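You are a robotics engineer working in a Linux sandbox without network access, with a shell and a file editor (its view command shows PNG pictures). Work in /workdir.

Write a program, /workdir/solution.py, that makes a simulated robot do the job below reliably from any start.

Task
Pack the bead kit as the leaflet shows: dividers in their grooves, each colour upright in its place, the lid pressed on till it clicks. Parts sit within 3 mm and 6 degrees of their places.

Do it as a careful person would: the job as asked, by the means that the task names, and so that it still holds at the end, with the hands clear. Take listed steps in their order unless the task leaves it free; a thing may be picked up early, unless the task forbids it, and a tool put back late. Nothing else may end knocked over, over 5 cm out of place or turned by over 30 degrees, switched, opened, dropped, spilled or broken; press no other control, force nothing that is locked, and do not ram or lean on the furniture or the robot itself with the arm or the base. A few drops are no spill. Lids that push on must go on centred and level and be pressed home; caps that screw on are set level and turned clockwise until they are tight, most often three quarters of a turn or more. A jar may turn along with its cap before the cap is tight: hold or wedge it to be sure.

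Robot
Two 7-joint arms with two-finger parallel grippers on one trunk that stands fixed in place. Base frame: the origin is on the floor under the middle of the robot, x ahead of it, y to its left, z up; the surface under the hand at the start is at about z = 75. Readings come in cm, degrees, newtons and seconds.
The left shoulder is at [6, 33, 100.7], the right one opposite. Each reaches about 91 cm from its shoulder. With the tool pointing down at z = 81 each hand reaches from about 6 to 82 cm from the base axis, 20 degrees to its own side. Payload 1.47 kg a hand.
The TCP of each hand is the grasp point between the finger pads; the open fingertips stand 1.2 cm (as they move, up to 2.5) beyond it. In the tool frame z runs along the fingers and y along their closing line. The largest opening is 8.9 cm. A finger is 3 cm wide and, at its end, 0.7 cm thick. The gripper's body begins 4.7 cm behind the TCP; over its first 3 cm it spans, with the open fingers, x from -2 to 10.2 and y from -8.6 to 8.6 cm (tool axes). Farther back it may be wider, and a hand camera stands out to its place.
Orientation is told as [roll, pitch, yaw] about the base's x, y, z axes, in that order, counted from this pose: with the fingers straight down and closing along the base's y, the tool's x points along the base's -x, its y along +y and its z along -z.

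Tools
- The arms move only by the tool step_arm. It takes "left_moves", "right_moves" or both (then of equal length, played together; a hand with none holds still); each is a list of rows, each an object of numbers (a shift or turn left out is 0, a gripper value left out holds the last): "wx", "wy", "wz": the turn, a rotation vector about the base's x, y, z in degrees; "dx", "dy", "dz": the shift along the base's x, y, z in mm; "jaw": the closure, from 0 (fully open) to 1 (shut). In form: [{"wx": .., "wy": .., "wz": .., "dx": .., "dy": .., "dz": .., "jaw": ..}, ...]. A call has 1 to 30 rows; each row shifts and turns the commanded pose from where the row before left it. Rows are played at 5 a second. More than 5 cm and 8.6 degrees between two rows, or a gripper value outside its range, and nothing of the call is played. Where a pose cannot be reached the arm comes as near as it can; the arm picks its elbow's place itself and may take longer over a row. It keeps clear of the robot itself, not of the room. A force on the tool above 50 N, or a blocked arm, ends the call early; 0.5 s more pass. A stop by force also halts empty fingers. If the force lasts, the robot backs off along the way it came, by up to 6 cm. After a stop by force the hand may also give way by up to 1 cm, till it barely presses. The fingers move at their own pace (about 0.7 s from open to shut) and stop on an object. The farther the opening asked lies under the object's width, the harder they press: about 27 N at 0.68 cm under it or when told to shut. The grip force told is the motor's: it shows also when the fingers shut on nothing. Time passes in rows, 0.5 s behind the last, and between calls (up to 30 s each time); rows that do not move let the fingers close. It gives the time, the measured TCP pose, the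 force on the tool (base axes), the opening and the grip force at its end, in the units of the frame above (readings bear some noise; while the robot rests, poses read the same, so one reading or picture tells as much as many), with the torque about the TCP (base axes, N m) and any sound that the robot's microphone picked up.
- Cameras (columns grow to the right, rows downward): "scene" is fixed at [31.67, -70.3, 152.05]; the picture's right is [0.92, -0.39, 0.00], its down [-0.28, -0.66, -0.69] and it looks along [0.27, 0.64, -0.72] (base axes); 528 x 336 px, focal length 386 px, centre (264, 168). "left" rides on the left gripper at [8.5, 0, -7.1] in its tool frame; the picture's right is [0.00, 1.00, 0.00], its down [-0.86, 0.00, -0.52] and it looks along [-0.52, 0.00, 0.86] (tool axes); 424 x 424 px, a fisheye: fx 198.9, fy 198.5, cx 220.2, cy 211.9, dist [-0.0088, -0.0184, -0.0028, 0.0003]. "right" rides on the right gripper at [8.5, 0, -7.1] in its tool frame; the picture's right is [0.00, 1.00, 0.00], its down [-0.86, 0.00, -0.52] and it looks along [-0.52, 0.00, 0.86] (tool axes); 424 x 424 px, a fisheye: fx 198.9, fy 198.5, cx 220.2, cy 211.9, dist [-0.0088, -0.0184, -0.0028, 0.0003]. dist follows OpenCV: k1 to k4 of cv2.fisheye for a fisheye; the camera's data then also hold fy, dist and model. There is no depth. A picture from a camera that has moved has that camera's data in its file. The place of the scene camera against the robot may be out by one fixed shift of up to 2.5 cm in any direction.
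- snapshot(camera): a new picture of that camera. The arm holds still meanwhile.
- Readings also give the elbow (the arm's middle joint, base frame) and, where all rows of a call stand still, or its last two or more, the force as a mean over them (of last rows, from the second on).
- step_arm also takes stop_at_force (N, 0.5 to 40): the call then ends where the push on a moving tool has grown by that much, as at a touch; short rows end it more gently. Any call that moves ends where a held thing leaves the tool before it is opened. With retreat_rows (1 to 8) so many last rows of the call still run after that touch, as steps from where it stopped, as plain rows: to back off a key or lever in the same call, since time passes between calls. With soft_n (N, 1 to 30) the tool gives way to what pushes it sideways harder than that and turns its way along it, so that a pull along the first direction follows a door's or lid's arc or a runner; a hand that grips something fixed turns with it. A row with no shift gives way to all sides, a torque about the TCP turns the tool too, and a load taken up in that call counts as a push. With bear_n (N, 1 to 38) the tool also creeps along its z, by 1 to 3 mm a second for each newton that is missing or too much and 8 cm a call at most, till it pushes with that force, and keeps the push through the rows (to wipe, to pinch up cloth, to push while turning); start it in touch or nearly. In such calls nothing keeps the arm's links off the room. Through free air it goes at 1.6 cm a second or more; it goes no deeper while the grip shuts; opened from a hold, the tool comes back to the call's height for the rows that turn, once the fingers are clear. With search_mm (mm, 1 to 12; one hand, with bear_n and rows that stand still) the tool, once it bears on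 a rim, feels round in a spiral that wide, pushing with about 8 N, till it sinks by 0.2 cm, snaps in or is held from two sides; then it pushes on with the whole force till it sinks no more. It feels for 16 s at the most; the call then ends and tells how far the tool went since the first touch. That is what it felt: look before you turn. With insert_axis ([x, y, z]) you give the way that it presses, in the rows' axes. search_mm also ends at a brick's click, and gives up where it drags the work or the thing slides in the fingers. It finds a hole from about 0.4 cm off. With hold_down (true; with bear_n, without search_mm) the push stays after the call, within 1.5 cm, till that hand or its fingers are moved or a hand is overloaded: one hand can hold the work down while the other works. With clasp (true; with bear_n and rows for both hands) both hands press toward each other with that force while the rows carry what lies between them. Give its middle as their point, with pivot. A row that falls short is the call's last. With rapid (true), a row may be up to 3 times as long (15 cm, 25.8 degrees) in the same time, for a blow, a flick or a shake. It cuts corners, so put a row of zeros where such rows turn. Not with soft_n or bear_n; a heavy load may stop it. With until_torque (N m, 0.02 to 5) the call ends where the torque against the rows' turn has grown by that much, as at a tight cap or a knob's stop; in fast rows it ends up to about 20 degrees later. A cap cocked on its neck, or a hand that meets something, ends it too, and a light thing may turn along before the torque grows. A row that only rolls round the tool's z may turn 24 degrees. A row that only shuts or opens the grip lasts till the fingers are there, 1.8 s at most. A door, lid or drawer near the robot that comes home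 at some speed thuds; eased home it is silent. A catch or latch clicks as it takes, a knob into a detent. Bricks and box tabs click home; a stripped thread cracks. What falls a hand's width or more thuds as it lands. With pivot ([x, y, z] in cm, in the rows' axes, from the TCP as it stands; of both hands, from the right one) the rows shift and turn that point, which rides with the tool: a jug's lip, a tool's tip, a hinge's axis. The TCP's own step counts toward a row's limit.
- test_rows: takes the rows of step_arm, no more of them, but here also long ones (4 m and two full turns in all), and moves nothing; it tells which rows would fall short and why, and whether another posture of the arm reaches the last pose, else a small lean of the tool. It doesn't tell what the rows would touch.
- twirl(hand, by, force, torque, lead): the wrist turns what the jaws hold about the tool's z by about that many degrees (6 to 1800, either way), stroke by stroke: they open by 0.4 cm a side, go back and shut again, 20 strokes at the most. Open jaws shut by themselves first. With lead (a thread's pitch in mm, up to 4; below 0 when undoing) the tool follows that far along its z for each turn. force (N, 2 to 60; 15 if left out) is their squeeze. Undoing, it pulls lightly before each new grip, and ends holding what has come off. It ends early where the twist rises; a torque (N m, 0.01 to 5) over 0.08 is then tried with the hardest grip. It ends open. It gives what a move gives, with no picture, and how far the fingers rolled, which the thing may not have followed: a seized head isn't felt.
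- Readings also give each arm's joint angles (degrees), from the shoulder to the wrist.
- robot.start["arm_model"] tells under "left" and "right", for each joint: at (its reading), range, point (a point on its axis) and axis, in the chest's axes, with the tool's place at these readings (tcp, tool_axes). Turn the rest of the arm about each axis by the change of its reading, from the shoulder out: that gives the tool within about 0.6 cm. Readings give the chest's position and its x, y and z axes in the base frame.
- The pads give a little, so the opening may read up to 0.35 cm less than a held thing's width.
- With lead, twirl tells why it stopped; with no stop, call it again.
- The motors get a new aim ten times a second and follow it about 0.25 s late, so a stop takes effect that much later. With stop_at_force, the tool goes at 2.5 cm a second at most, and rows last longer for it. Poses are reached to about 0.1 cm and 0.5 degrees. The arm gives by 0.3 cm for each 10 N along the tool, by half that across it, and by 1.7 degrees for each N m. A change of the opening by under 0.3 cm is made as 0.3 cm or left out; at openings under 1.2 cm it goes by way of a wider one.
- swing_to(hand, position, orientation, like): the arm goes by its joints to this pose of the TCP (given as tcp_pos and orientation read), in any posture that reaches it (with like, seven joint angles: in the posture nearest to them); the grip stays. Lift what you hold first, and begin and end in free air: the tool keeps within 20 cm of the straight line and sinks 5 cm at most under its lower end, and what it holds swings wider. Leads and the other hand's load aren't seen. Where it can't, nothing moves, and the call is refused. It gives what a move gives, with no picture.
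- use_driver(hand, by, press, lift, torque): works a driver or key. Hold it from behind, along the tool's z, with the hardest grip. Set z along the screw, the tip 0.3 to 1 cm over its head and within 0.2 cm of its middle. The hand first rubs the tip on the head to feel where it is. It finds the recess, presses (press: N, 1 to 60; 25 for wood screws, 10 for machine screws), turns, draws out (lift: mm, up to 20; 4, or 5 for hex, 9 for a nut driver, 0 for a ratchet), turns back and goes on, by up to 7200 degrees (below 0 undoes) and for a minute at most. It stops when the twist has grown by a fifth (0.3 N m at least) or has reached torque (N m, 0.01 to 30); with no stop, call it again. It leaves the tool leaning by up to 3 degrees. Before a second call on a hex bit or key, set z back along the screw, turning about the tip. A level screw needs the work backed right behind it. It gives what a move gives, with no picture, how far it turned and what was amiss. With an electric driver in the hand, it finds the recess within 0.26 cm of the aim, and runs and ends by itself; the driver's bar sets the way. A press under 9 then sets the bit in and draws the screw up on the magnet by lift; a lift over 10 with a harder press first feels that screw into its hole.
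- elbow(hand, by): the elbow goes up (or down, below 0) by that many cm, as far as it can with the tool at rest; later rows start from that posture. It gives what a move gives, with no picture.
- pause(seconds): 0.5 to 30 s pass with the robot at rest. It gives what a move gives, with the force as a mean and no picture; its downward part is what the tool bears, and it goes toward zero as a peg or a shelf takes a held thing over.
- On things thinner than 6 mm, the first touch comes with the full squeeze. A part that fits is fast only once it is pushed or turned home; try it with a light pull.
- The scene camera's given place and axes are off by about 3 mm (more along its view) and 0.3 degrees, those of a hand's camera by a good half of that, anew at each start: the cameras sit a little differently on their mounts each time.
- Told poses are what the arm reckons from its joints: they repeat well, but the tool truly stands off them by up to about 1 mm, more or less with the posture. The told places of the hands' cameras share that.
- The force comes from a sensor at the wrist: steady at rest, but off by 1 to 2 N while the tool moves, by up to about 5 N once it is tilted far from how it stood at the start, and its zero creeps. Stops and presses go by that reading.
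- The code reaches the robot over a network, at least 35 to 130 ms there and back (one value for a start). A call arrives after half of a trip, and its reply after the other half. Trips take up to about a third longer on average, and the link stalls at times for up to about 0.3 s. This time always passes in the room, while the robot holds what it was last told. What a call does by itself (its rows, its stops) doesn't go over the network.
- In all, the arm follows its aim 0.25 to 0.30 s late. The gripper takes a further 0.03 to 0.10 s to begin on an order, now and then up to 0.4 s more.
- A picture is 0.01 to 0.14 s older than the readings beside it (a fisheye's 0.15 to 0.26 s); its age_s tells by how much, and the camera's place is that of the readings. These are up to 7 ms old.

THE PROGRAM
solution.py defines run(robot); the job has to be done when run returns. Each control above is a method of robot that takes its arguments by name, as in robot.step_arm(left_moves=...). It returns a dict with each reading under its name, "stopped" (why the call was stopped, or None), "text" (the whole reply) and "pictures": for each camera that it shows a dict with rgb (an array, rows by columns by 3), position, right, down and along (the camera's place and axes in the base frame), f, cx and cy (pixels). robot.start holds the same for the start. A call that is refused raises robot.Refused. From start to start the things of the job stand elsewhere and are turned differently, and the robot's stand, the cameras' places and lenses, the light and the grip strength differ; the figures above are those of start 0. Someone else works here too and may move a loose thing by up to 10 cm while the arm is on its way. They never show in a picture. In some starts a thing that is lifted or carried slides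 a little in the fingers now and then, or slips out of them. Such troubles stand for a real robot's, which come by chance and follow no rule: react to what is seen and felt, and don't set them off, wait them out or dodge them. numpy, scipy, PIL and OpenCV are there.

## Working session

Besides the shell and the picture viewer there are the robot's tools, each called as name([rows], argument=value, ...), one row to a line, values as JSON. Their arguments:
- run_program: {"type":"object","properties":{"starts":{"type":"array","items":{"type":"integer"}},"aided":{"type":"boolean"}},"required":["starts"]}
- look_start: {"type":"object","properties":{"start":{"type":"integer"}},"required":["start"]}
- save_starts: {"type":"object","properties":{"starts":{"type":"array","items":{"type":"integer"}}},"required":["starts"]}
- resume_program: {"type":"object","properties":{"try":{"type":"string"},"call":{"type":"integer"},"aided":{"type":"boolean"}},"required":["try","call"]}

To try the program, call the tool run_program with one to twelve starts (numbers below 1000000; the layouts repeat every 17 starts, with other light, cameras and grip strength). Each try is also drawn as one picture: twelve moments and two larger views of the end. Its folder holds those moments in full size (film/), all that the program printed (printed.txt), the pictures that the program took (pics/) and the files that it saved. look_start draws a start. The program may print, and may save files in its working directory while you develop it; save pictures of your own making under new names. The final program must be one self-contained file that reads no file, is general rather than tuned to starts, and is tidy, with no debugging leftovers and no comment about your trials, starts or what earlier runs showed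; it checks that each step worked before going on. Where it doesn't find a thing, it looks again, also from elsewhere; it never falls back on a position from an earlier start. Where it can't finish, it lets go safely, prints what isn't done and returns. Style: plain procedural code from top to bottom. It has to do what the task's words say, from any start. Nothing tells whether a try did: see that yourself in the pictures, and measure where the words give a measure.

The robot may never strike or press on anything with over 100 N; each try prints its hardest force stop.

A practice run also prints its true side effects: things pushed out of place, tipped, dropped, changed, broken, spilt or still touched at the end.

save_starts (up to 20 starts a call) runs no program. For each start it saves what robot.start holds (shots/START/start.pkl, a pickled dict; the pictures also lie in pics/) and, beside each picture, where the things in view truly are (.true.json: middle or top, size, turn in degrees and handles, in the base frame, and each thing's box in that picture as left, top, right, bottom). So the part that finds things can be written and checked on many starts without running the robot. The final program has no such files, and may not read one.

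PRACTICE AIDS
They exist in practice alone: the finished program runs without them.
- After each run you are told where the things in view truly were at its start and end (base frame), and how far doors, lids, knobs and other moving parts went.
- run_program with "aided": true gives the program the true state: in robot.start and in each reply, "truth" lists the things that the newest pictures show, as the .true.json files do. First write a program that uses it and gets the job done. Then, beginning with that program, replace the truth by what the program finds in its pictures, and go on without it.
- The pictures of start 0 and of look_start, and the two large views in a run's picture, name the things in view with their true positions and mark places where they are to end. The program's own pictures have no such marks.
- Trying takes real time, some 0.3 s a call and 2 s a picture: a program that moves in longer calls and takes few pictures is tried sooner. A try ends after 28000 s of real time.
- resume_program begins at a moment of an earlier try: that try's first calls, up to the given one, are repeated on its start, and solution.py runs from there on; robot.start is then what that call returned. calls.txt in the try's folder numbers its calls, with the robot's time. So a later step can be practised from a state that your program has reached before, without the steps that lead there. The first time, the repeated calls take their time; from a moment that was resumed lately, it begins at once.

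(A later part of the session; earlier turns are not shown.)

```bash
cd /workdir; cat src/1_head.py src/2_vision.py
```

```text
"""Packs the bead kit: dividers, then packs and reels in the leaflet's order, then the lid.

Lengths are in cm and angles in degrees. A flat pose is [x, y, z, yaw]. The kit frame has its
origin in the middle of the box, its x across the box, away from the robot, and its y along it.
"""
from contextlib import suppress

import cv2
import numpy as np
from scipy.ndimage import gaussian_filter1d
from scipy.optimize import minimize
from scipy.spatial.transform import Rotation

# The leaflet: back row, then front row, each from left to right.
LEAFLET = ['red', 'orange', 'yellow', 'green', 'reel', 'reel', 'pink', 'purple', 'blue', 'teal']
# For each colour: the cap's hue, spread of hue and saturation, then the beads' hue, spread of hue
# and least saturation.
COLOURS = {'red': (-1, 11, 0.72, 3, 13, 0.15), 'orange': (25, 9, 0.77, 22, 11, 0.15),
           'yellow': (48, 11, 0.76, 47, 13, 0.15), 'green': (131, 22, 0.58, 125, 26, 0.1),
           'teal': (173, 18, 0.68, 170, 20, 0.1), 'blue': (222, 18, 0.68, 224, 20, 0.1),
           'purple': (271, 22, 0.54, 274, 26, 0.1), 'pink': (-19, 11, 0.47, -12, 17, 0.12)}

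# The kit and its work mat.
TABLE, MAT, FLOOR, RIM = 75.0, 76.2, 76.6, 79.8
MAT_MIDDLE, MAT_HALF = -3.6, (15.6, 35.7)
BOX_HALF, WALL = (5.205, 12.555), 0.22
LID_HALF, LID_PLATE, LID_HANDLE = (5.55, 12.9), 1.42, 3.6
LONG, SHORT, DIVIDER_HEIGHT = 24.4, 9.7, 2.0
CELL = 4.9
RADIUS, HEIGHT, HUB = 1.6, 3.0, 0.4
# How a pack may rest: its tilt, the step of the search round it, and how far it is trusted.
TILTS = [(0, 360, 1.0), (28, 45, 0.97), (58, 45, 0.9), (90, 30, 1.0), (180, 360, 0.95)]

# The robot.
SHOULDER = {'left': np.array([6.0, 33.0]), 'right': np.array([6.0, -33.0])}
SIDE = {'left': 1, 'right': -1}
FULL_OPENING = 8.88
TIP, FINGER = 2.46, 0.85
WRIST, REACH, CROSSING = 27.0, 69.8, 18.0
TRAVEL = 86.0
UP = np.array([0.0, 0.0, 1.0])

state = {}


class Setback(Exception):
    """A step didn't work out; the hand lets go, looks again and has another try."""


# ---------------------------------------------------------------- geometry

def heading(yaw):
    return np.array([np.cos(np.radians(yaw)), np.sin(np.radians(yaw)), 0.0])


def bearing(vector):
    return np.degrees(np.arctan2(vector[1], vector[0]))


def wrap(angle, period=360):
    return (angle + period / 2) % period - period / 2


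def turned(vectors, yaw):
    return np.asarray(vectors, float) @ np.array([heading(yaw), heading(yaw + 90), UP])


def tool_axes(angles):
    """The tool's x, y and z in the base frame, as rows."""
    return Rotation.from_euler('xyz', angles, degrees=True).as_matrix().T * [[-1], [1], [-1]]


def grid(xs, ys, z):
    return np.stack(np.broadcast_arrays(xs[:, None], ys[None, :], z), -1)


def from_kit(points):
    return turned(points, state['box'][3]) + [*state['box'][:2], 0]


def to_kit(points):
    return turned(np.subtract(points, [*state['box'][:2], 0]), -state['box'][3])


def outside(places, pose, half):
    """How far places lie outside a rectangle at a flat pose; below zero within it."""
    beyond = abs(turned(places - pose[:3], -pose[3])[..., :2]) - half
    return np.linalg.norm(np.maximum(beyond, 0), axis=-1) + np.minimum(beyond.max(-1), 0)


def in_box(place, margin=0):
    return outside(place, state['box'], BOX_HALF) < margin


def off_mat(place):
    return outside(to_kit(place), np.array([MAT_MIDDLE, 0, MAT, 0]), MAT_HALF)


def kit_area(margin, step, z):
    """An even grid of places over the mat and a margin round it."""
    xs, ys = [np.arange(-half - margin, half + margin, step) for half in MAT_HALF]
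    return from_kit(grid(xs + MAT_MIDDLE, ys, z))


# ---------------------------------------------------------------- pictures

def project(pic, points):
    """The pixels of base-frame points in a hand camera's picture."""
    x, y, z = np.moveaxis((points - pic['position']) @ pic['axes'].T, -1, 0)
    radius = np.hypot(x, y) + 1e-9
    angle = np.minimum(np.arctan2(radius, z), 1.3)
    scale = angle * np.polyval([*pic['dist'][::-1], 1], angle ** 2) / radius
    return np.stack([pic['cx'] + pic['f'] * scale * x, pic['cy'] + pic['fy'] * scale * y], -1)


def sample(pic, image, points):
    """The image's values at a two-dimensional array of points; NaN where they aren't seen."""
    pixels = project(pic, points).astype(np.float32)
    return cv2.remap(image, pixels, None, cv2.INTER_LINEAR, borderValue=(np.nan,) * 4)


def gripper_mask(pic, opening):
    """True where the picture shows the gripper or lies outside the lens's circle."""
    rows, columns = np.indices(pic['rgb'].shape[:2])
    mask = np.hypot(columns - pic['cx'], rows - pic['cy']) > 205
    mask = (mask | (rows > pic['cy'] + 96)).astype(np.uint8)
    tip = TIP - 1.26 * (opening / FULL_OPENING) ** 3.2
    finger = [(-0.1, 0.25), (0.9, 0.25), (1.5, -1.3), (-0.1, -4.2), (2.0, -4.2)]
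    for side in (1, -1):
        corners = [(x, side * (opening / 2 + y), tip + z) for x in (-1.7, 1.7) for y, z in finger]
        pixels = project(pic, pic['tool'][:3] + np.array(corners) @ tool_axes(pic['tool'][3:]))
        cv2.fillConvexPoly(mask, cv2.convexHull(np.int32(np.round(pixels))), 1)
    return mask > 0


def colour_cast(raw):
    """The colour that the mat's grey has in this camera, judged by the gripper's housing."""
    row, column = int(raw['cy']) + 150, int(raw['cx'])
    cast = raw['rgb'][row - 20:row + 20, column - 50:column + 50].mean((0, 1)) * [1.02, 1, 1.047]
    return np.float32(cast / cast.mean())


def prepare(raw, tool, opening, offset, cast):
    """Adds a picture's hue, saturation and brightness, all relative to the mat's dark grey."""
    pic = dict(raw, tool=tool, axes=np.array([raw['right'], raw['down'], raw['along']]))
    pic['position'] = np.array(raw['position']) + offset @ pic['axes']
    rgb = raw['rgb'] / cast
    hidden = gripper_mask(pic, opening)
    greys = np.where(hidden, np.float32(np.nan), rgb.mean(2))
    if 'box' in state:
        on_mat = sample(pic, greys, kit_area(0, 0.5, MAT))
        greys = on_mat if np.isfinite(on_mat).sum() > 200 else greys
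    rgb /= np.nanpercentile(greys, 27) + 1
    hsv = cv2.cvtColor(rgb, cv2.COLOR_RGB2HSV)
    hsv[hidden] = np.nan
    pic['hue'], pic['saturation'], pic['value'] = cv2.split(hsv)
    pic['white'] = pic['value'] * (1 - pic['saturation'])
    pic['dark'] = -rgb.mean(2)
    pic['rosy'] = pic['white'] + rgb @ np.float32([2, -4, 2])
    return pic


def ramp(values, low, high):
    return np.clip((values - low) / (high - low), 0, 1)


def hue_match(pic, hue, spread):
    return ramp(abs(wrap(pic['hue'] - hue)), spread + 3, spread - 3)


def box_pink(pic):
    return (ramp(abs(wrap(pic['hue'] + 15)), 50, 35) * ramp(pic['saturation'], 0.08, 0.14)
            * ramp(pic['value'], 1.2, 1.6))


# ---------------------------------------------------------------- box, lid and dividers

def find_rectangles(pics, maps, area, half, margin, yaws, count=1):
    """Where rectangles stand out most in maps of the pictures: a list of (contrast, flat pose).

    The area is an even grid of places; each place takes the mean of the maps that show it.
    """
    views = np.array([sample(pic, image, area) for pic, image in zip(pics, maps)])
    mean = np.float32(np.nansum(views, 0) / np.maximum(np.isfinite(views).sum(0), 1))
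    step = area[1, 0] - area[0, 0]
    size = int((max(half) + margin) / np.linalg.norm(step)) + 1
    offsets = grid(*[np.arange(-size, size + 1) * np.linalg.norm(step)] * 2, 0)
    scores = []
    for yaw in yaws:
        beyond = (abs(turned(offsets, bearing(step) - yaw)[..., :2]) - half).max(-1)
        inner, ring = beyond <= 0, (beyond > margin / 3) & (beyond <= margin)
        kernel = np.float32(inner / inner.sum() - ring / ring.sum())
        scores.append(cv2.filter2D(mean, -1, kernel, borderType=cv2.BORDER_CONSTANT))
    score, choice = np.max(scores, 0), np.argmax(scores, 0)
    found = []
    for _ in range(count):
        peak = np.unravel_index(score.argmax(), score.shape)
        yaw = yaws[choice[peak]]
        found.append((float(score[peak]), np.array([*area[peak], yaw])))
        beyond = abs(turned(area - area[peak], -yaw)[..., :2]) - half
        score[(beyond < np.maximum(half, margin)).all(-1)] = -1
    return found


def rectangle(half, spacing=0.4):
    """Points on a rectangle's outline and their outward normals."""
    points, normals = [], []
    for axis in (0, 1):
        span = max(half[1 - axis] - 0.6, 0.03)
        for along in np.linspace(-span, span, max(int(2 * span / spacing), 6)):
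            for sign in (1, -1):
                normals.append(sign * np.eye(3)[axis])
                points.append(half[axis] * normals[-1] + along * np.eye(3)[1 - axis])
    return np.array(points), np.array(normals)


def fit_outline(pic, image, outline, pose, reach, free=(0, 1, 3), overhang=0.3):
    """Refines a flat pose from the edges of a bright thing on a darker ground.

    Edges are sought within reach pixels; sides that face the camera by more than the overhang
    aren't used. Returns the pose and the share of the seen edge points that agree with it, for
    the worse of the two directions.
    """
    pose, free = np.array(pose, float), list(free)
    for width in (reach, reach, 4, 3):
        arms, normals = turned(outline[0], pose[3]), turned(outline[1], pose[3])
        points = pose[:3] + arms
        view = points - pic['position']
        pixels = project(pic, points + 0.1 * normals) - project(pic, points)
        density = np.maximum(10 * np.linalg.norm(pixels, axis=1), 1)
        steps = np.arange(-width - 2, width + 2.1, 0.125)
        across = steps[:, None] * (normals / density[:, None])[:, None]
        profile = sample(pic, image, points[:, None] + across)
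        seen = np.isfinite(profile).all(1) & ((view * normals).sum(1) > -overhang)
        fall = -gaussian_filter1d(np.nan_to_num(profile), 6, order=1)[:, 16:-16]
        found = seen & (fall.max(1) > 0.01)
        shift = steps[16:-16][fall.argmax(1)]
        rise = -(view * normals).sum(1) / view[:, 2]
        swing = np.radians((np.cross(UP, arms) * normals).sum(1))
        effect = np.c_[normals[:, :2], rise, swing][:, free] * density[:, None]
        weight = found * 1.0
        for scale in (6, 4, 2, 1, 0.7, 0.7, 0.7):
            matrix = (effect.T * weight) @ effect + 0.01 * np.eye(len(free))
            change = np.linalg.solve(matrix, (effect.T * weight) @ shift)
            miss = shift - effect @ change
            weight = found / (1 + (miss / scale) ** 2)
        pose[free] += change
    agree = found & (abs(miss) < 1.5)
    sides = [side for side in abs(outline[1][:, :2].T) > 0.5 if side.any()]
    return pose, min((agree & side).sum() / max((seen & side).sum(), 5) for side in sides)


def fit_box(pic, reach, free=(0, 1, 3)):
    return fit_outline(pic, pic['rosy'], rectangle(BOX_HALF), state['box'], reach, free)


def camera_offset(pic):
    """How far the camera truly is from its told place, along its own axes, or None.

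    The picture shows the shut fingers over the box: the box's apparent size gives the height,
    and the fingertips give the rest.
    """
    box, quality = fit_box(pic, 14, free=(0, 1, 2, 3))
    pic = dict(pic, position=pic['position'] + (RIM - box[2]) * UP)
    points, normals = [], []
    for side in (1, -1):
        for t in np.linspace(0, 1, 6):
            points += [(-1.37, side * (0.22 + 0.25 * t), 0), (-1.5, side * 0.62, 0.15 + 0.6 * t)]
            normals += [(-1, 0, 0), (0, side, 0)]
    told = np.r_[pic['tool'][:3] + TIP * tool_axes(pic['tool'][3:])[2], pic['tool'][5]]
    tips, match = fit_outline(pic, pic['dark'], np.array([points, normals]), told, 8, (0, 1), 99)
    offset = told[:3] - tips[:3] + (RIM - box[2]) * UP
    good = min(quality, match) > 0.6 and np.linalg.norm(offset) < 1.2
    return pic['axes'] @ offset if good else None


def thin_lines(pic):
    """Thin bright colourless lines, such as a divider's top edge."""
    white = np.nan_to_num(pic['white'])
    thin = white - cv2.morphologyEx(white, cv2.MORPH_OPEN, np.ones((6, 6), np.uint8))
    return ramp(thin, 0.1, 1.0) * ramp(pic['saturation'], 0.2, 0.12)


def find_dividers(pics, length):
    """The dividers of this length that stand outside the box, the nearest to the box first."""
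    yaws = state['box'][3] + (0 if length == LONG else 90) + np.arange(-4, 5, 2)
    found = find_rectangles(pics, [thin_lines(pic) for pic in pics],
                            kit_area(1.5, 0.15, MAT + DIVIDER_HEIGHT), (0.16, length / 2), 0.8, yaws, 8)
    state['contrasts'] = found
    poses = [pose for contrast, pose in found if contrast > 0.33 and not in_box(pose[:3], 1.5)]
    return sorted(poses, key=lambda pose: np.linalg.norm(to_kit(pose[:3])[:2]))


def fit_divider_sides(pic, pose, length, free=(0, 1, 3)):
    """Refines a divider's pose from the two long sides of its top edge."""
    points, normals = rectangle((0.1, length / 2), 0.2)
    sides = normals[:, 1] == 0
    return fit_outline(pic, pic['white'], (points[sides], normals[sides]), pose, 4, free, 99)


def find_lid(pics):
    """The lid's pose, found by the pink handle on its grey plate, or None."""
    area = kit_area(6, 0.25, MAT + LID_HANDLE)
    handles = find_rectangles(pics, [box_pink(pic) for pic in pics], area, (0.6, 3.3), 1.6,
                              np.arange(-90, 90, 5), 10)
    plate = grid(*[np.linspace(1 - half, half - 1, 15) for half in LID_HALF], 0)
    state['contrasts'] = []
    for contrast, pose in handles:
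        pose[2] = MAT + LID_PLATE
        points = pose[:3] + turned(plate, pose[3])
        shades = np.array([sample(pic, pic['white'], points) for pic in pics])
        grey = ((shades > 1.15) & (shades < 2.1)).sum() / (np.isfinite(shades).sum() + 1)
        state['contrasts'].append((contrast, np.r_[pose[:3], 100*grey]))
        on_mat = abs(to_kit(pose[:3])[1]) < MAT_HALF[1] - LID_HALF[0]
        if contrast > 0.35 and grey > 0.7 and on_mat and not in_box(pose[:3], 2):
            return pose
    return None


# ---------------------------------------------------------------- packs and reels

def round_model(kind, spacing, grow=0.0):
    """Surface points of a pack or reel about its middle: places, normals times area, levels."""
    radius, top = RADIUS + grow, HEIGHT / 2 + grow
    taper = 0.0 if kind == 'reel' or grow else 0.14
    rings = []
    rows = round(2 * top / spacing)
    for z in (np.arange(rows) + 0.5) * 2 * top / rows - top:
        level = float(abs(z) < 1.25) if kind == 'reel' else 1.0 if z > 0.8 else 0.5
        slope = taper if z < 0.8 else 0.0
        rings.append((radius + slope * (z - 0.8), z, 1, -slope, 2 * top / rows, level))
    for end, size in ((1, radius), (-1, radius - 2.3 * taper)):
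        rows = round(size / spacing)
        for r in (np.arange(rows) + 0.5) * size / rows:
            level = float(r < HUB and end > 0) if kind == 'reel' else 1.0 if end > 0 else 0.5
            rings.append((r, end * top, 0, end, size / rows, level))
    points, patches, levels = [], [], []
    for r, z, outward, upward, width, level in rings:
        count = max(round(2 * np.pi * r / spacing / 1.5), 6)
        for angle in (np.arange(count) + len(points) * 0.618) * 360 / count:
            points.append(r * heading(angle) + z * UP)
            patches.append((outward * heading(angle) + upward * UP) * width * 2 * np.pi * r / count)
            levels.append(level)
    return np.array(points), np.array(patches), np.array(levels)


def hub_dots(pic):
    """Small bright spots with dark grey all round them, such as a reel's hub."""
    value = cv2.GaussianBlur(np.nan_to_num(pic['value'], nan=3), (3, 3), 0.6)
    grey = ramp(cv2.blur(np.nan_to_num(pic['saturation']), (7, 7)), 0.25, 0.15)
    dots = []
    for radius in (3, 4, 6, 9):
        ring = cv2.circle(np.zeros((2 * radius + 1,) * 2, np.uint8), (radius, radius), radius, 1)
        around = cv2.dilate(value, ring)
        dots.append(ramp(value - around, 0.1, 0.35) * ramp(around, 1.9, 1.6))
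    return np.max(dots, 0) * grey


def covered(pic, middle, half, heights):
    """1 where the picture shows a rectangle of the kit frame at one of these heights, else 0."""
    mask = np.zeros(pic['value'].shape, np.float32)
    corners = np.array([(1, 1), (1, -1), (-1, -1), (-1, 1)]) * half + [middle, 0]
    border = np.linspace(corners, np.roll(corners, -1, 0), 40, axis=1).reshape(-1, 2)
    for z in heights:
        pixels = project(pic, from_kit(np.c_[border, np.full(len(border), z)]))
        cv2.fillPoly(mask, [np.int32(np.round(pixels))], 1)
    return mask


def round_evidence(pic, kind, place):
    """Four maps: the level that the model predicts, its background, foreign colour, and hubs."""
    saturation = pic['saturation']
    if kind == 'reel':
        level, hubs = ramp(pic['value'] + 2 * np.minimum(saturation, 0.15), 1.2, 1.65), hub_dots(pic)
        table = [1 - covered(pic, MAT_MIDDLE, np.add(MAT_HALF, doubt), [MAT]) for doubt in (0.8, -0.5)]
        ground = np.clip(np.nan_to_num(level), *table)
        window = int(4.2 * pic['f'] / np.linalg.norm(place - pic['position']))
        wide = cv2.morphologyEx(np.nan_to_num(abs(level - ground), nan=1), cv2.MORPH_OPEN,
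                                np.ones((window, window), np.uint8))
        ground += wide * (1 - 2 * ground)
        foreign = ramp(saturation * pic['value'], 0.3, 0.5)
        box, grey = covered(pic, 0, BOX_HALF, [RIM]) > 0, ramp(saturation, 0.17, 0.11)
        ground[box], foreign[box] = (level + grey)[box], 0.5 * (1 - grey[box])
    else:
        cap_hue, cap_spread, cap_saturation, hue, spread, low = COLOURS[kind]
        if kind == 'pink':
            low += 0.1 * covered(pic, 0, np.add(BOX_HALF, 0.2), np.linspace(MAT, RIM, 4))
        body = ramp(saturation, low, low + 0.12) * hue_match(pic, hue, spread)
        cap = ramp(saturation / cap_saturation, 0.68, 0.9) * hue_match(pic, cap_hue, cap_spread)
        level = np.maximum(cap, (body + cap) / 2) * ramp(pic['value'], 0.3, 0.5)
        foreign = ramp(saturation, 0.45, 0.6) * (1 - hue_match(pic, cap_hue, cap_spread + 4))
        ground = hubs = np.zeros_like(level)
    return cv2.GaussianBlur(np.float32(np.dstack([level, ground, foreign, hubs])), (3, 3), 0.7)


def in_sight(points, views):
    """False for points behind the box's walls or in the gloom between its dividers."""
    height = points[..., 2]
    at_rim = points + views * (np.maximum(RIM - height, 0) / views[..., 2])[..., None]
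    return np.where(in_box(points), in_box(at_rim) & (height > FLOOR + 1.7), ~in_box(at_rim))


def round_scores(pics, maps, model, centres, axes):
    """For each pose: the evidence that the model explains, and all evidence within its outline."""
    first = np.cross(axes, [0.31, 0.17, 0.93])
    first /= np.linalg.norm(first, axis=1, keepdims=True)
    frames = np.stack([first, np.cross(axes, first), axes], 1)
    points, patches = centres[:, None] + model[0] @ frames, model[1] @ frames
    explained = present = 0
    for pic, image in zip(pics, maps):
        view = pic['position'] - points
        weight = 400 * np.maximum((patches * view).sum(-1), 0) / (view ** 2).sum(-1) ** 1.5
        if in_box(centres[0], 6):
            weight *= in_sight(points, view)
        level, ground, foreign, hubs = np.moveaxis(sample(pic, image, points), -1, 0)
        signal = (level - ground) ** 2
        bonus = 10 * hubs * model[2] * (model[1][:, 2] > 0)
        explained += np.nansum(weight * (signal - (level - model[2]) ** 2 - foreign + bonus), 1)
        present += np.nansum(weight * signal, 1)
    return explained, present


def axis_of(tilt, yaw):
    return np.sin(np.radians(tilt)) * heading(yaw) + np.cos(np.radians(tilt)) * UP


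def descend(misfit, start, steps, limit):
    simplex = np.vstack([start, start + np.diag(steps)])
    options = {'initial_simplex': simplex, 'xatol': 0.01, 'fatol': 1e-3, 'maxfev': limit}
    return minimize(misfit, start, method='Nelder-Mead', options=options)


def fit_round(pics, kind, place, spacing=0.2):
    """The pose of the pack or reel near a place, with its quality: the share that it explains."""
    maps = [round_evidence(pic, kind, place) for pic in pics]
    coarse, model = round_model(kind, 0.4), round_model(kind, spacing)
    shifts = np.arange(-1.2, 1.3, 0.6)
    centres = place + np.concatenate([grid(shifts, shifts, z) for z in (-0.7, 0.5)]).reshape(-1, 3)

    def gain(centre, tilt, yaw):
        sunk = max((MAT if off_mat(centre) < -0.5 else TABLE) + HEIGHT / 2 - 0.2 - centre[2], 0)
        astray = max(np.linalg.norm(centre - place) - 3, 0) + sunk
        explained = round_scores(pics, maps, model, centre[None], axis_of(tilt, yaw)[None])[0][0]
        return explained - 10 * astray

    fits = []
    for tilt, step, trust in TILTS:
        yaws = np.arange(0, 360, step)
        table = np.array([round_scores(pics, maps, coarse, centres,
                                       np.tile(axis_of(tilt, yaw), (len(centres), 1)))[0]
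                          for yaw in yaws])
        turn, shift = np.unravel_index(table.argmax(), table.shape)
        fit = descend(lambda x: -gain(x[:3], tilt, 30 * x[3]), [*centres[shift], yaws[turn] / 30],
                      [0.4, 0.4, 0.6, 0.5], 30 / spacing)
        if tilt % 90 and abs(off_mat(fit.x[:3])) > 2.5:
            trust *= 0.85
        fits.append((-fit.fun * trust, tilt, fit.x[:3], 30 * fit.x[3]))
    state['fits'] = fits
    _, tilt, centre, yaw = max(fits, key=lambda fit: fit[0])
    levels = np.array([FLOOR] if in_box(centre) else [TABLE, MAT, MAT + LID_PLATE])
    levels += RADIUS if tilt == 90 else HEIGHT / 2
    z = levels[abs(levels - centre[2]).argmin()]
    if tilt % 90 == 0 and abs(z - centre[2]) < 0.7:
        fit = descend(lambda x: -gain(np.r_[x, z], tilt, yaw), centre[:2], [0.2, 0.2], 60)
        centre = np.r_[fit.x, z]
    halo = round_model(kind, 0.4, 1.0)
    around = round_scores(pics, maps, halo, centre[None], axis_of(tilt, yaw)[None])[1][0]
    explained = gain(centre, tilt, yaw)
    return {'kind': kind, 'centre': centre, 'tilt': tilt, 'yaw': yaw, 'gain': explained,
            'quality': explained / (around + 0.3)}


def fit_top(pic, kind, centre):
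    """The centre of an upright pack or reel from its cap's or hub's edge, and the fit's quality."""
    if kind == 'reel':
        radius, image, marks = HUB, pic['value'], hub_dots(pic)
    else:
        radius, image = RADIUS - 0.05, pic['value'] * pic['saturation']
        marks = ramp(round_evidence(pic, kind, centre)[..., 0], 0.6, 1) * image
    area = centre + grid(*[np.arange(-3.5, 3.55, 0.1)] * 2, HEIGHT / 2)
    [(contrast, top)] = find_rectangles([pic], [marks], area, (0.8 * radius,) * 2, radius / 2, [0])
    normals = np.array([heading(angle) for angle in range(0, 360, 10)])
    top, quality = fit_outline(pic, image, (radius * normals, normals), top, 6, (0, 1),
                               99 if kind == 'reel' else 1)
    return top[:3] - HEIGHT / 2 * UP, quality * (contrast > 0.1)


def find_rounds(pics, kind):
    """The likely packs or reels of a kind in the pictures, on the table or on top of the box."""
    maps = [round_evidence(pic, kind, pic['position'] - 25 * UP) for pic in pics]
    blobs = [abs(image[..., 0] - image[..., 1]) - image[..., 2] for image in maps]
    over_box = from_kit(grid(np.arange(-9, 9, 0.4), np.arange(-16, 16, 0.4), RIM + 1.3))
    peaks = find_rectangles(pics, blobs, kit_area(13, 0.4, MAT + 1.5), (1.5, 1.5), 2.0, [0],
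                            16 if kind == 'reel' else 4)
    peaks += find_rectangles(pics, blobs, over_box, (1.5, 1.5), 2.0, [0], 2)
    places = [pose[:3] for contrast, pose in peaks if contrast > 0.06]
    if kind == 'reel':
        peaks = find_rectangles(pics, [image[..., 3] for image in maps], kit_area(13, 0.25, MAT + 2.5),
                                (0.9, 0.9), 2.0, [0], 6)
        places += [pose[:3] - UP for contrast, pose in peaks if contrast > 0.01]
    return [fit_round(pics, kind, place, 0.4) for place in places]
```

```bash
cd /workdir; cat src/3_motion.py
```

```text
# ---------------------------------------------------------------- moving and looking

def call(control, **arguments):
    try:
        state['reading'] = getattr(state['robot'], control)(**arguments)
    except state['robot'].Refused as refusal:
        raise Setback('the robot refused: %s' % refusal)
    return state['reading']['stopped']


def opening_of(hand):
    return state['reading'][hand + '_opening']


def pose_of(hand):
    """The measured [x, y, z, roll, pitch, yaw], with the yaw counted as the wrist is wound."""
    reading = state['reading']
    pose = np.r_[reading[hand + '_tcp_pos'], reading[hand + '_orientation']]
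    wound = azimuth(hand, pose) + SIDE[hand] * (180 + reading[hand + '_joint angles'][6])
    pose[5] = wound + wrap(pose[5] - wound)
    return pose


def azimuth(hand, place):
    return bearing(place[:2] - SHOULDER[hand])


def wrist_yaw(hand, place, yaw, period=360):
    """The same yaw, give or take whole periods, within the wrist's range at this place."""
    beyond = (SIDE[hand] * (yaw - azimuth(hand, place)) + 20) % period - 20
    return azimuth(hand, place) + SIDE[hand] * beyond


def stretch(hand, place, yaw=0, pitch=0):
    """The level distance from the shoulder to the wrist."""
    wrist = place[:2] + WRIST * np.sin(np.radians(pitch)) * heading(yaw)[:2]
    return np.linalg.norm(wrist - SHOULDER[hand])


def strain(hand, place, yaw=0, pitch=0, margin=0):
    """How far a place lies beyond the hand's reach, or within the other arm's room."""
    beyond = max(stretch(hand, place, yaw, pitch) - REACH, -SIDE[hand] * place[1] - CROSSING)
    return max(beyond + margin, 0)


def nearer_hand(place):
    return min(SIDE, key=lambda hand: stretch(hand, place))


def hand_for(*places):
    """The hand at work if it reaches all these places, else the one that reaches them best."""
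    return min(SIDE, key=lambda hand: (max(strain(hand, place) for place in places),
                                       hand != state['busy']))


def tool_pose(tips, yaw, pitch=0):
    """The pose that puts the middle of the fingertips at a place."""
    return np.r_[tips - TIP * tool_axes([0, pitch, yaw])[2], 0, pitch, yaw]


def play(hand, goal, step, opening=None, rest=1, **options):
    """Sends the rows from the hand's aim to the goal. Returns why the call stopped, or None."""
    start = state['aim'][hand]
    way = goal - start
    count = int(np.ceil(max(np.linalg.norm(way[:3]) / step, np.linalg.norm(way[3:]) / 8, 1)))
    if count + rest > 30:
        return (play(hand, start + way / 2, step, opening, 0, **options)
                or play(hand, goal, step, None, rest, **options))
    turns = Rotation.from_euler('xyz', np.linspace(start, goal, count + 1)[:, 3:], degrees=True)
    rows = [dict(zip(('dx', 'dy', 'dz', 'wx', 'wy', 'wz'), map(float, (*way[:3] * 10 / count, *turn))))
            for turn in (turns[1:] * turns[:-1].inv()).as_rotvec(degrees=True)]
    if opening is not None:
        rows[0]['jaw'] = float(np.clip(1 - opening / FULL_OPENING, 0, 1))
    stopped = call('step_arm', **{hand + '_moves': rows + [{'dx': 0}] * rest}, **options)
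    state['aim'][hand] = pose_of(hand) if stopped else np.array(goal)
    if stopped and 'left the tool' in stopped:
        raise Setback('it slipped out of the fingers')
    return stopped


def move(hand, goal, step=3.0, opening=None, rest=1):
    """Goes to a pose through free air and checks that the hand got there."""
    for _ in range(3):
        if play(hand, goal, step, opening, rest):
            raise Setback('the arm met something')
        state['aim'][hand] = goal = np.array(goal)
        miss = pose_of(hand) - goal
        if np.linalg.norm(miss[:3]) < 0.35 and np.linalg.norm(miss[3:]) < 1.2:
            return
        state['aim'][hand] = goal + miss
        if abs(state['reading'][hand + '_joint angles'][0]) > 170:
            straighten(hand)
    raise Setback('the pose is out of reach')


def raised(pose, by):
    return pose + [0, 0, by, 0, 0, 0]


def rise(hand, z, step=1.5):
    aim = state['aim'][hand]
    if aim[2] < z - 0.05:
        move(hand, raised(aim, z - aim[2]), step, rest=0)


def straighten(hand):
    """Swings a twisted arm back to elbow up, where it is clear of the wall and reaches best."""
    if abs(state['reading'][hand + '_joint angles'][2]) < 35:
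        return
    pose = state['aim'][hand].copy()
    pose[1:3] = SIDE[hand] * max(SIDE[hand] * pose[1], 8), max(pose[2], TRAVEL + 6)
    play(hand, pose, 2.0, rest=0)
    way = SIDE[hand] * azimuth(hand, pose)
    wrist = np.clip(SIDE[hand] * pose[5] - way - 180, -170, 170)
    call('swing_to', hand=hand, position=pose[:3].tolist(), orientation=wrap(pose[3:]).tolist(),
         like=[-float(way), 15, 0, 110, 0, 55, float(wrist)])
    call('pause', seconds=0.5)
    state['aim'][hand] = pose_of(hand)


def travel(hand, goal, opening=None, step=3.0):
    """Goes up, across and down to a pose, once the other hand is out of the way."""
    if state['busy'] not in (None, hand):
        park(state['busy'])
    state['busy'] = hand
    rise(hand, TRAVEL - 1)
    straighten(hand)
    above = raised(goal, max(TRAVEL - 1 - goal[2], 0))
    move(hand, above, step, opening, 1 if above[2] > goal[2] else 2)
    if above[2] > goal[2]:
        move(hand, goal, 1.5, rest=2)


def park(hand):
    rise(hand, TRAVEL + 2)
    straighten(hand)
    aim, place = state['aim'][hand], np.array([58, SIDE[hand] * 35, 94])
    if abs(aim[1]) > abs(place[1]):
        move(hand, np.r_[(aim[:3] + place) / 2, aim[3:]], rest=0)
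    move(hand, np.r_[place, 0, 0, SIDE[hand] * 60], rest=0)
    state['busy'] = None


def line_up(hand, goal):
    """Comes down to a pose in short stages that take out what the arm is off sideways."""
    for height in (0.8, 0.4, 0.0):
        error = pose_of(hand) - state['aim'][hand]
        state['aim'][hand] += error * [1, 1, 0, 1, 1, 1]
        if play(hand, raised(goal, height), 1.0, stop_at_force=4):
            return


def lower(hand, z, force=3, step=0.3):
    """Goes straight down to a height, or to a touch. Tells whether it touched."""
    aim = state['aim'][hand]
    return play(hand, raised(aim, z - aim[2]), step, stop_at_force=force) is not None


def wiggle(hand, goal, size):
    """Bears down lightly while sweeping about a pose, along and across the fingers."""
    swing = size * np.array([0.5, 1, 0.5, 0, -0.5, -1, -0.5, 0])[:, None]
    path = goal[:3] + np.r_[swing * heading(goal[5]), swing * heading(goal[5] + 90), np.zeros((4, 3))]
    steps = np.diff(np.r_[[state['aim'][hand][:3]], path], axis=0) * 10
    rows = [{'dx': float(dx), 'dy': float(dy)} for dx, dy, _ in steps]
    stopped = call('step_arm', **{hand + '_moves': rows}, bear_n=3)
    state['aim'][hand][:3] = [*goal[:2], pose_of(hand)[2]]
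    if stopped:
        state['aim'][hand] = pose_of(hand)
        raise Setback('it is stuck')


def feel_in(hand, goal, clear, allowed, beyond=0.3):
    """Lowers a held part to a pose, wiggling it where it is held up. Tells whether it went in.

    The part is clear of everything at that far above the pose, and in when it stops within the
    allowed height of it.
    """
    line_up(hand, raised(goal, clear))
    for size in (0, 0.12, 0.2, 0.2, 0.3):
        if size:
            wiggle(hand, goal, size)
        lower(hand, goal[2] - beyond, 2 if size else 3)
        if pose_of(hand)[2] <= goal[2] + allowed:
            return True
        state['aim'][hand][2] = pose_of(hand)[2]
    return False


def set_opening(hand, opening):
    jaw = float(np.clip(1 - opening / FULL_OPENING, 0, 1))
    call('step_arm', **{hand + '_moves': [{'jaw': jaw}, {'dx': 0}]})
    return opening_of(hand)


def grip(hand, centre, least, most):
    """Shuts the fingers on a thing and notes where its centre is in the tool's frame."""
    if not least < set_opening(hand, 0) < most:
        raise Setback('the fingers missed it')
    pose = pose_of(hand)
    state['held'] = tool_axes(pose[3:]) @ (centre - pose[:3]) * [1, 0, 1]
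    state['width'], state['source'] = opening_of(hand), pose


def carrying_pose(hand, centre, yaw, pitch):
    """The pose that brings the held thing's centre to a place."""
    if opening_of(hand) < state['width'] / 2:
        raise Setback('it is no longer in the fingers')
    return np.r_[centre - state['held'] @ tool_axes([0, pitch, yaw]), 0, pitch, yaw]


def release(hand, opening):
    state['held'] = None
    set_opening(hand, opening)


def let_go(hand):
    """After a setback: puts back whatever the hand still holds, and lifts the hand clear."""
    with suppress(Setback):
        if state['held'] is not None and opening_of(hand) > state['width'] / 2:
            travel(hand, raised(state['source'], 3))
            line_up(hand, raised(state['source'], 1.5))
            lower(hand, TABLE + TIP)
    state['held'] = None
    with suppress(Setback):
        if state['reading'][hand + '_grip_force'] > 5:
            set_opening(hand, opening_of(hand) + 0.8)
        aim = state['aim'][hand]
        play(hand, raised(aim, max(TRAVEL - aim[2], 0)), 1.5)


def look(hand):
    raw = state['robot'].snapshot(camera=hand)['pictures'][hand]
    tool = pose_of(hand)
    axes = tool_axes(tool[3:])
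    mount = state['mount'].setdefault(hand, axes @ (raw['position'] - tool[:3]))
    tool[:3] = raw['position'] - mount @ axes
    cast = state['cast'].setdefault(hand, colour_cast(raw))
    return prepare(raw, tool, opening_of(hand), state['offset'][hand], cast)


def view_pose(hand, x, y, z, turn=35):
    """A pose for looking down from a place of the kit frame, drawn into the arm's easy reach."""
    place = from_kit([x, y, z])
    way = azimuth(hand, place)
    place[:2] = SHOULDER[hand] + np.clip(stretch(hand, place), 38, 63) * heading(way)[:2]
    return np.r_[place, 0, 0, way + SIDE[hand] * turn]
```

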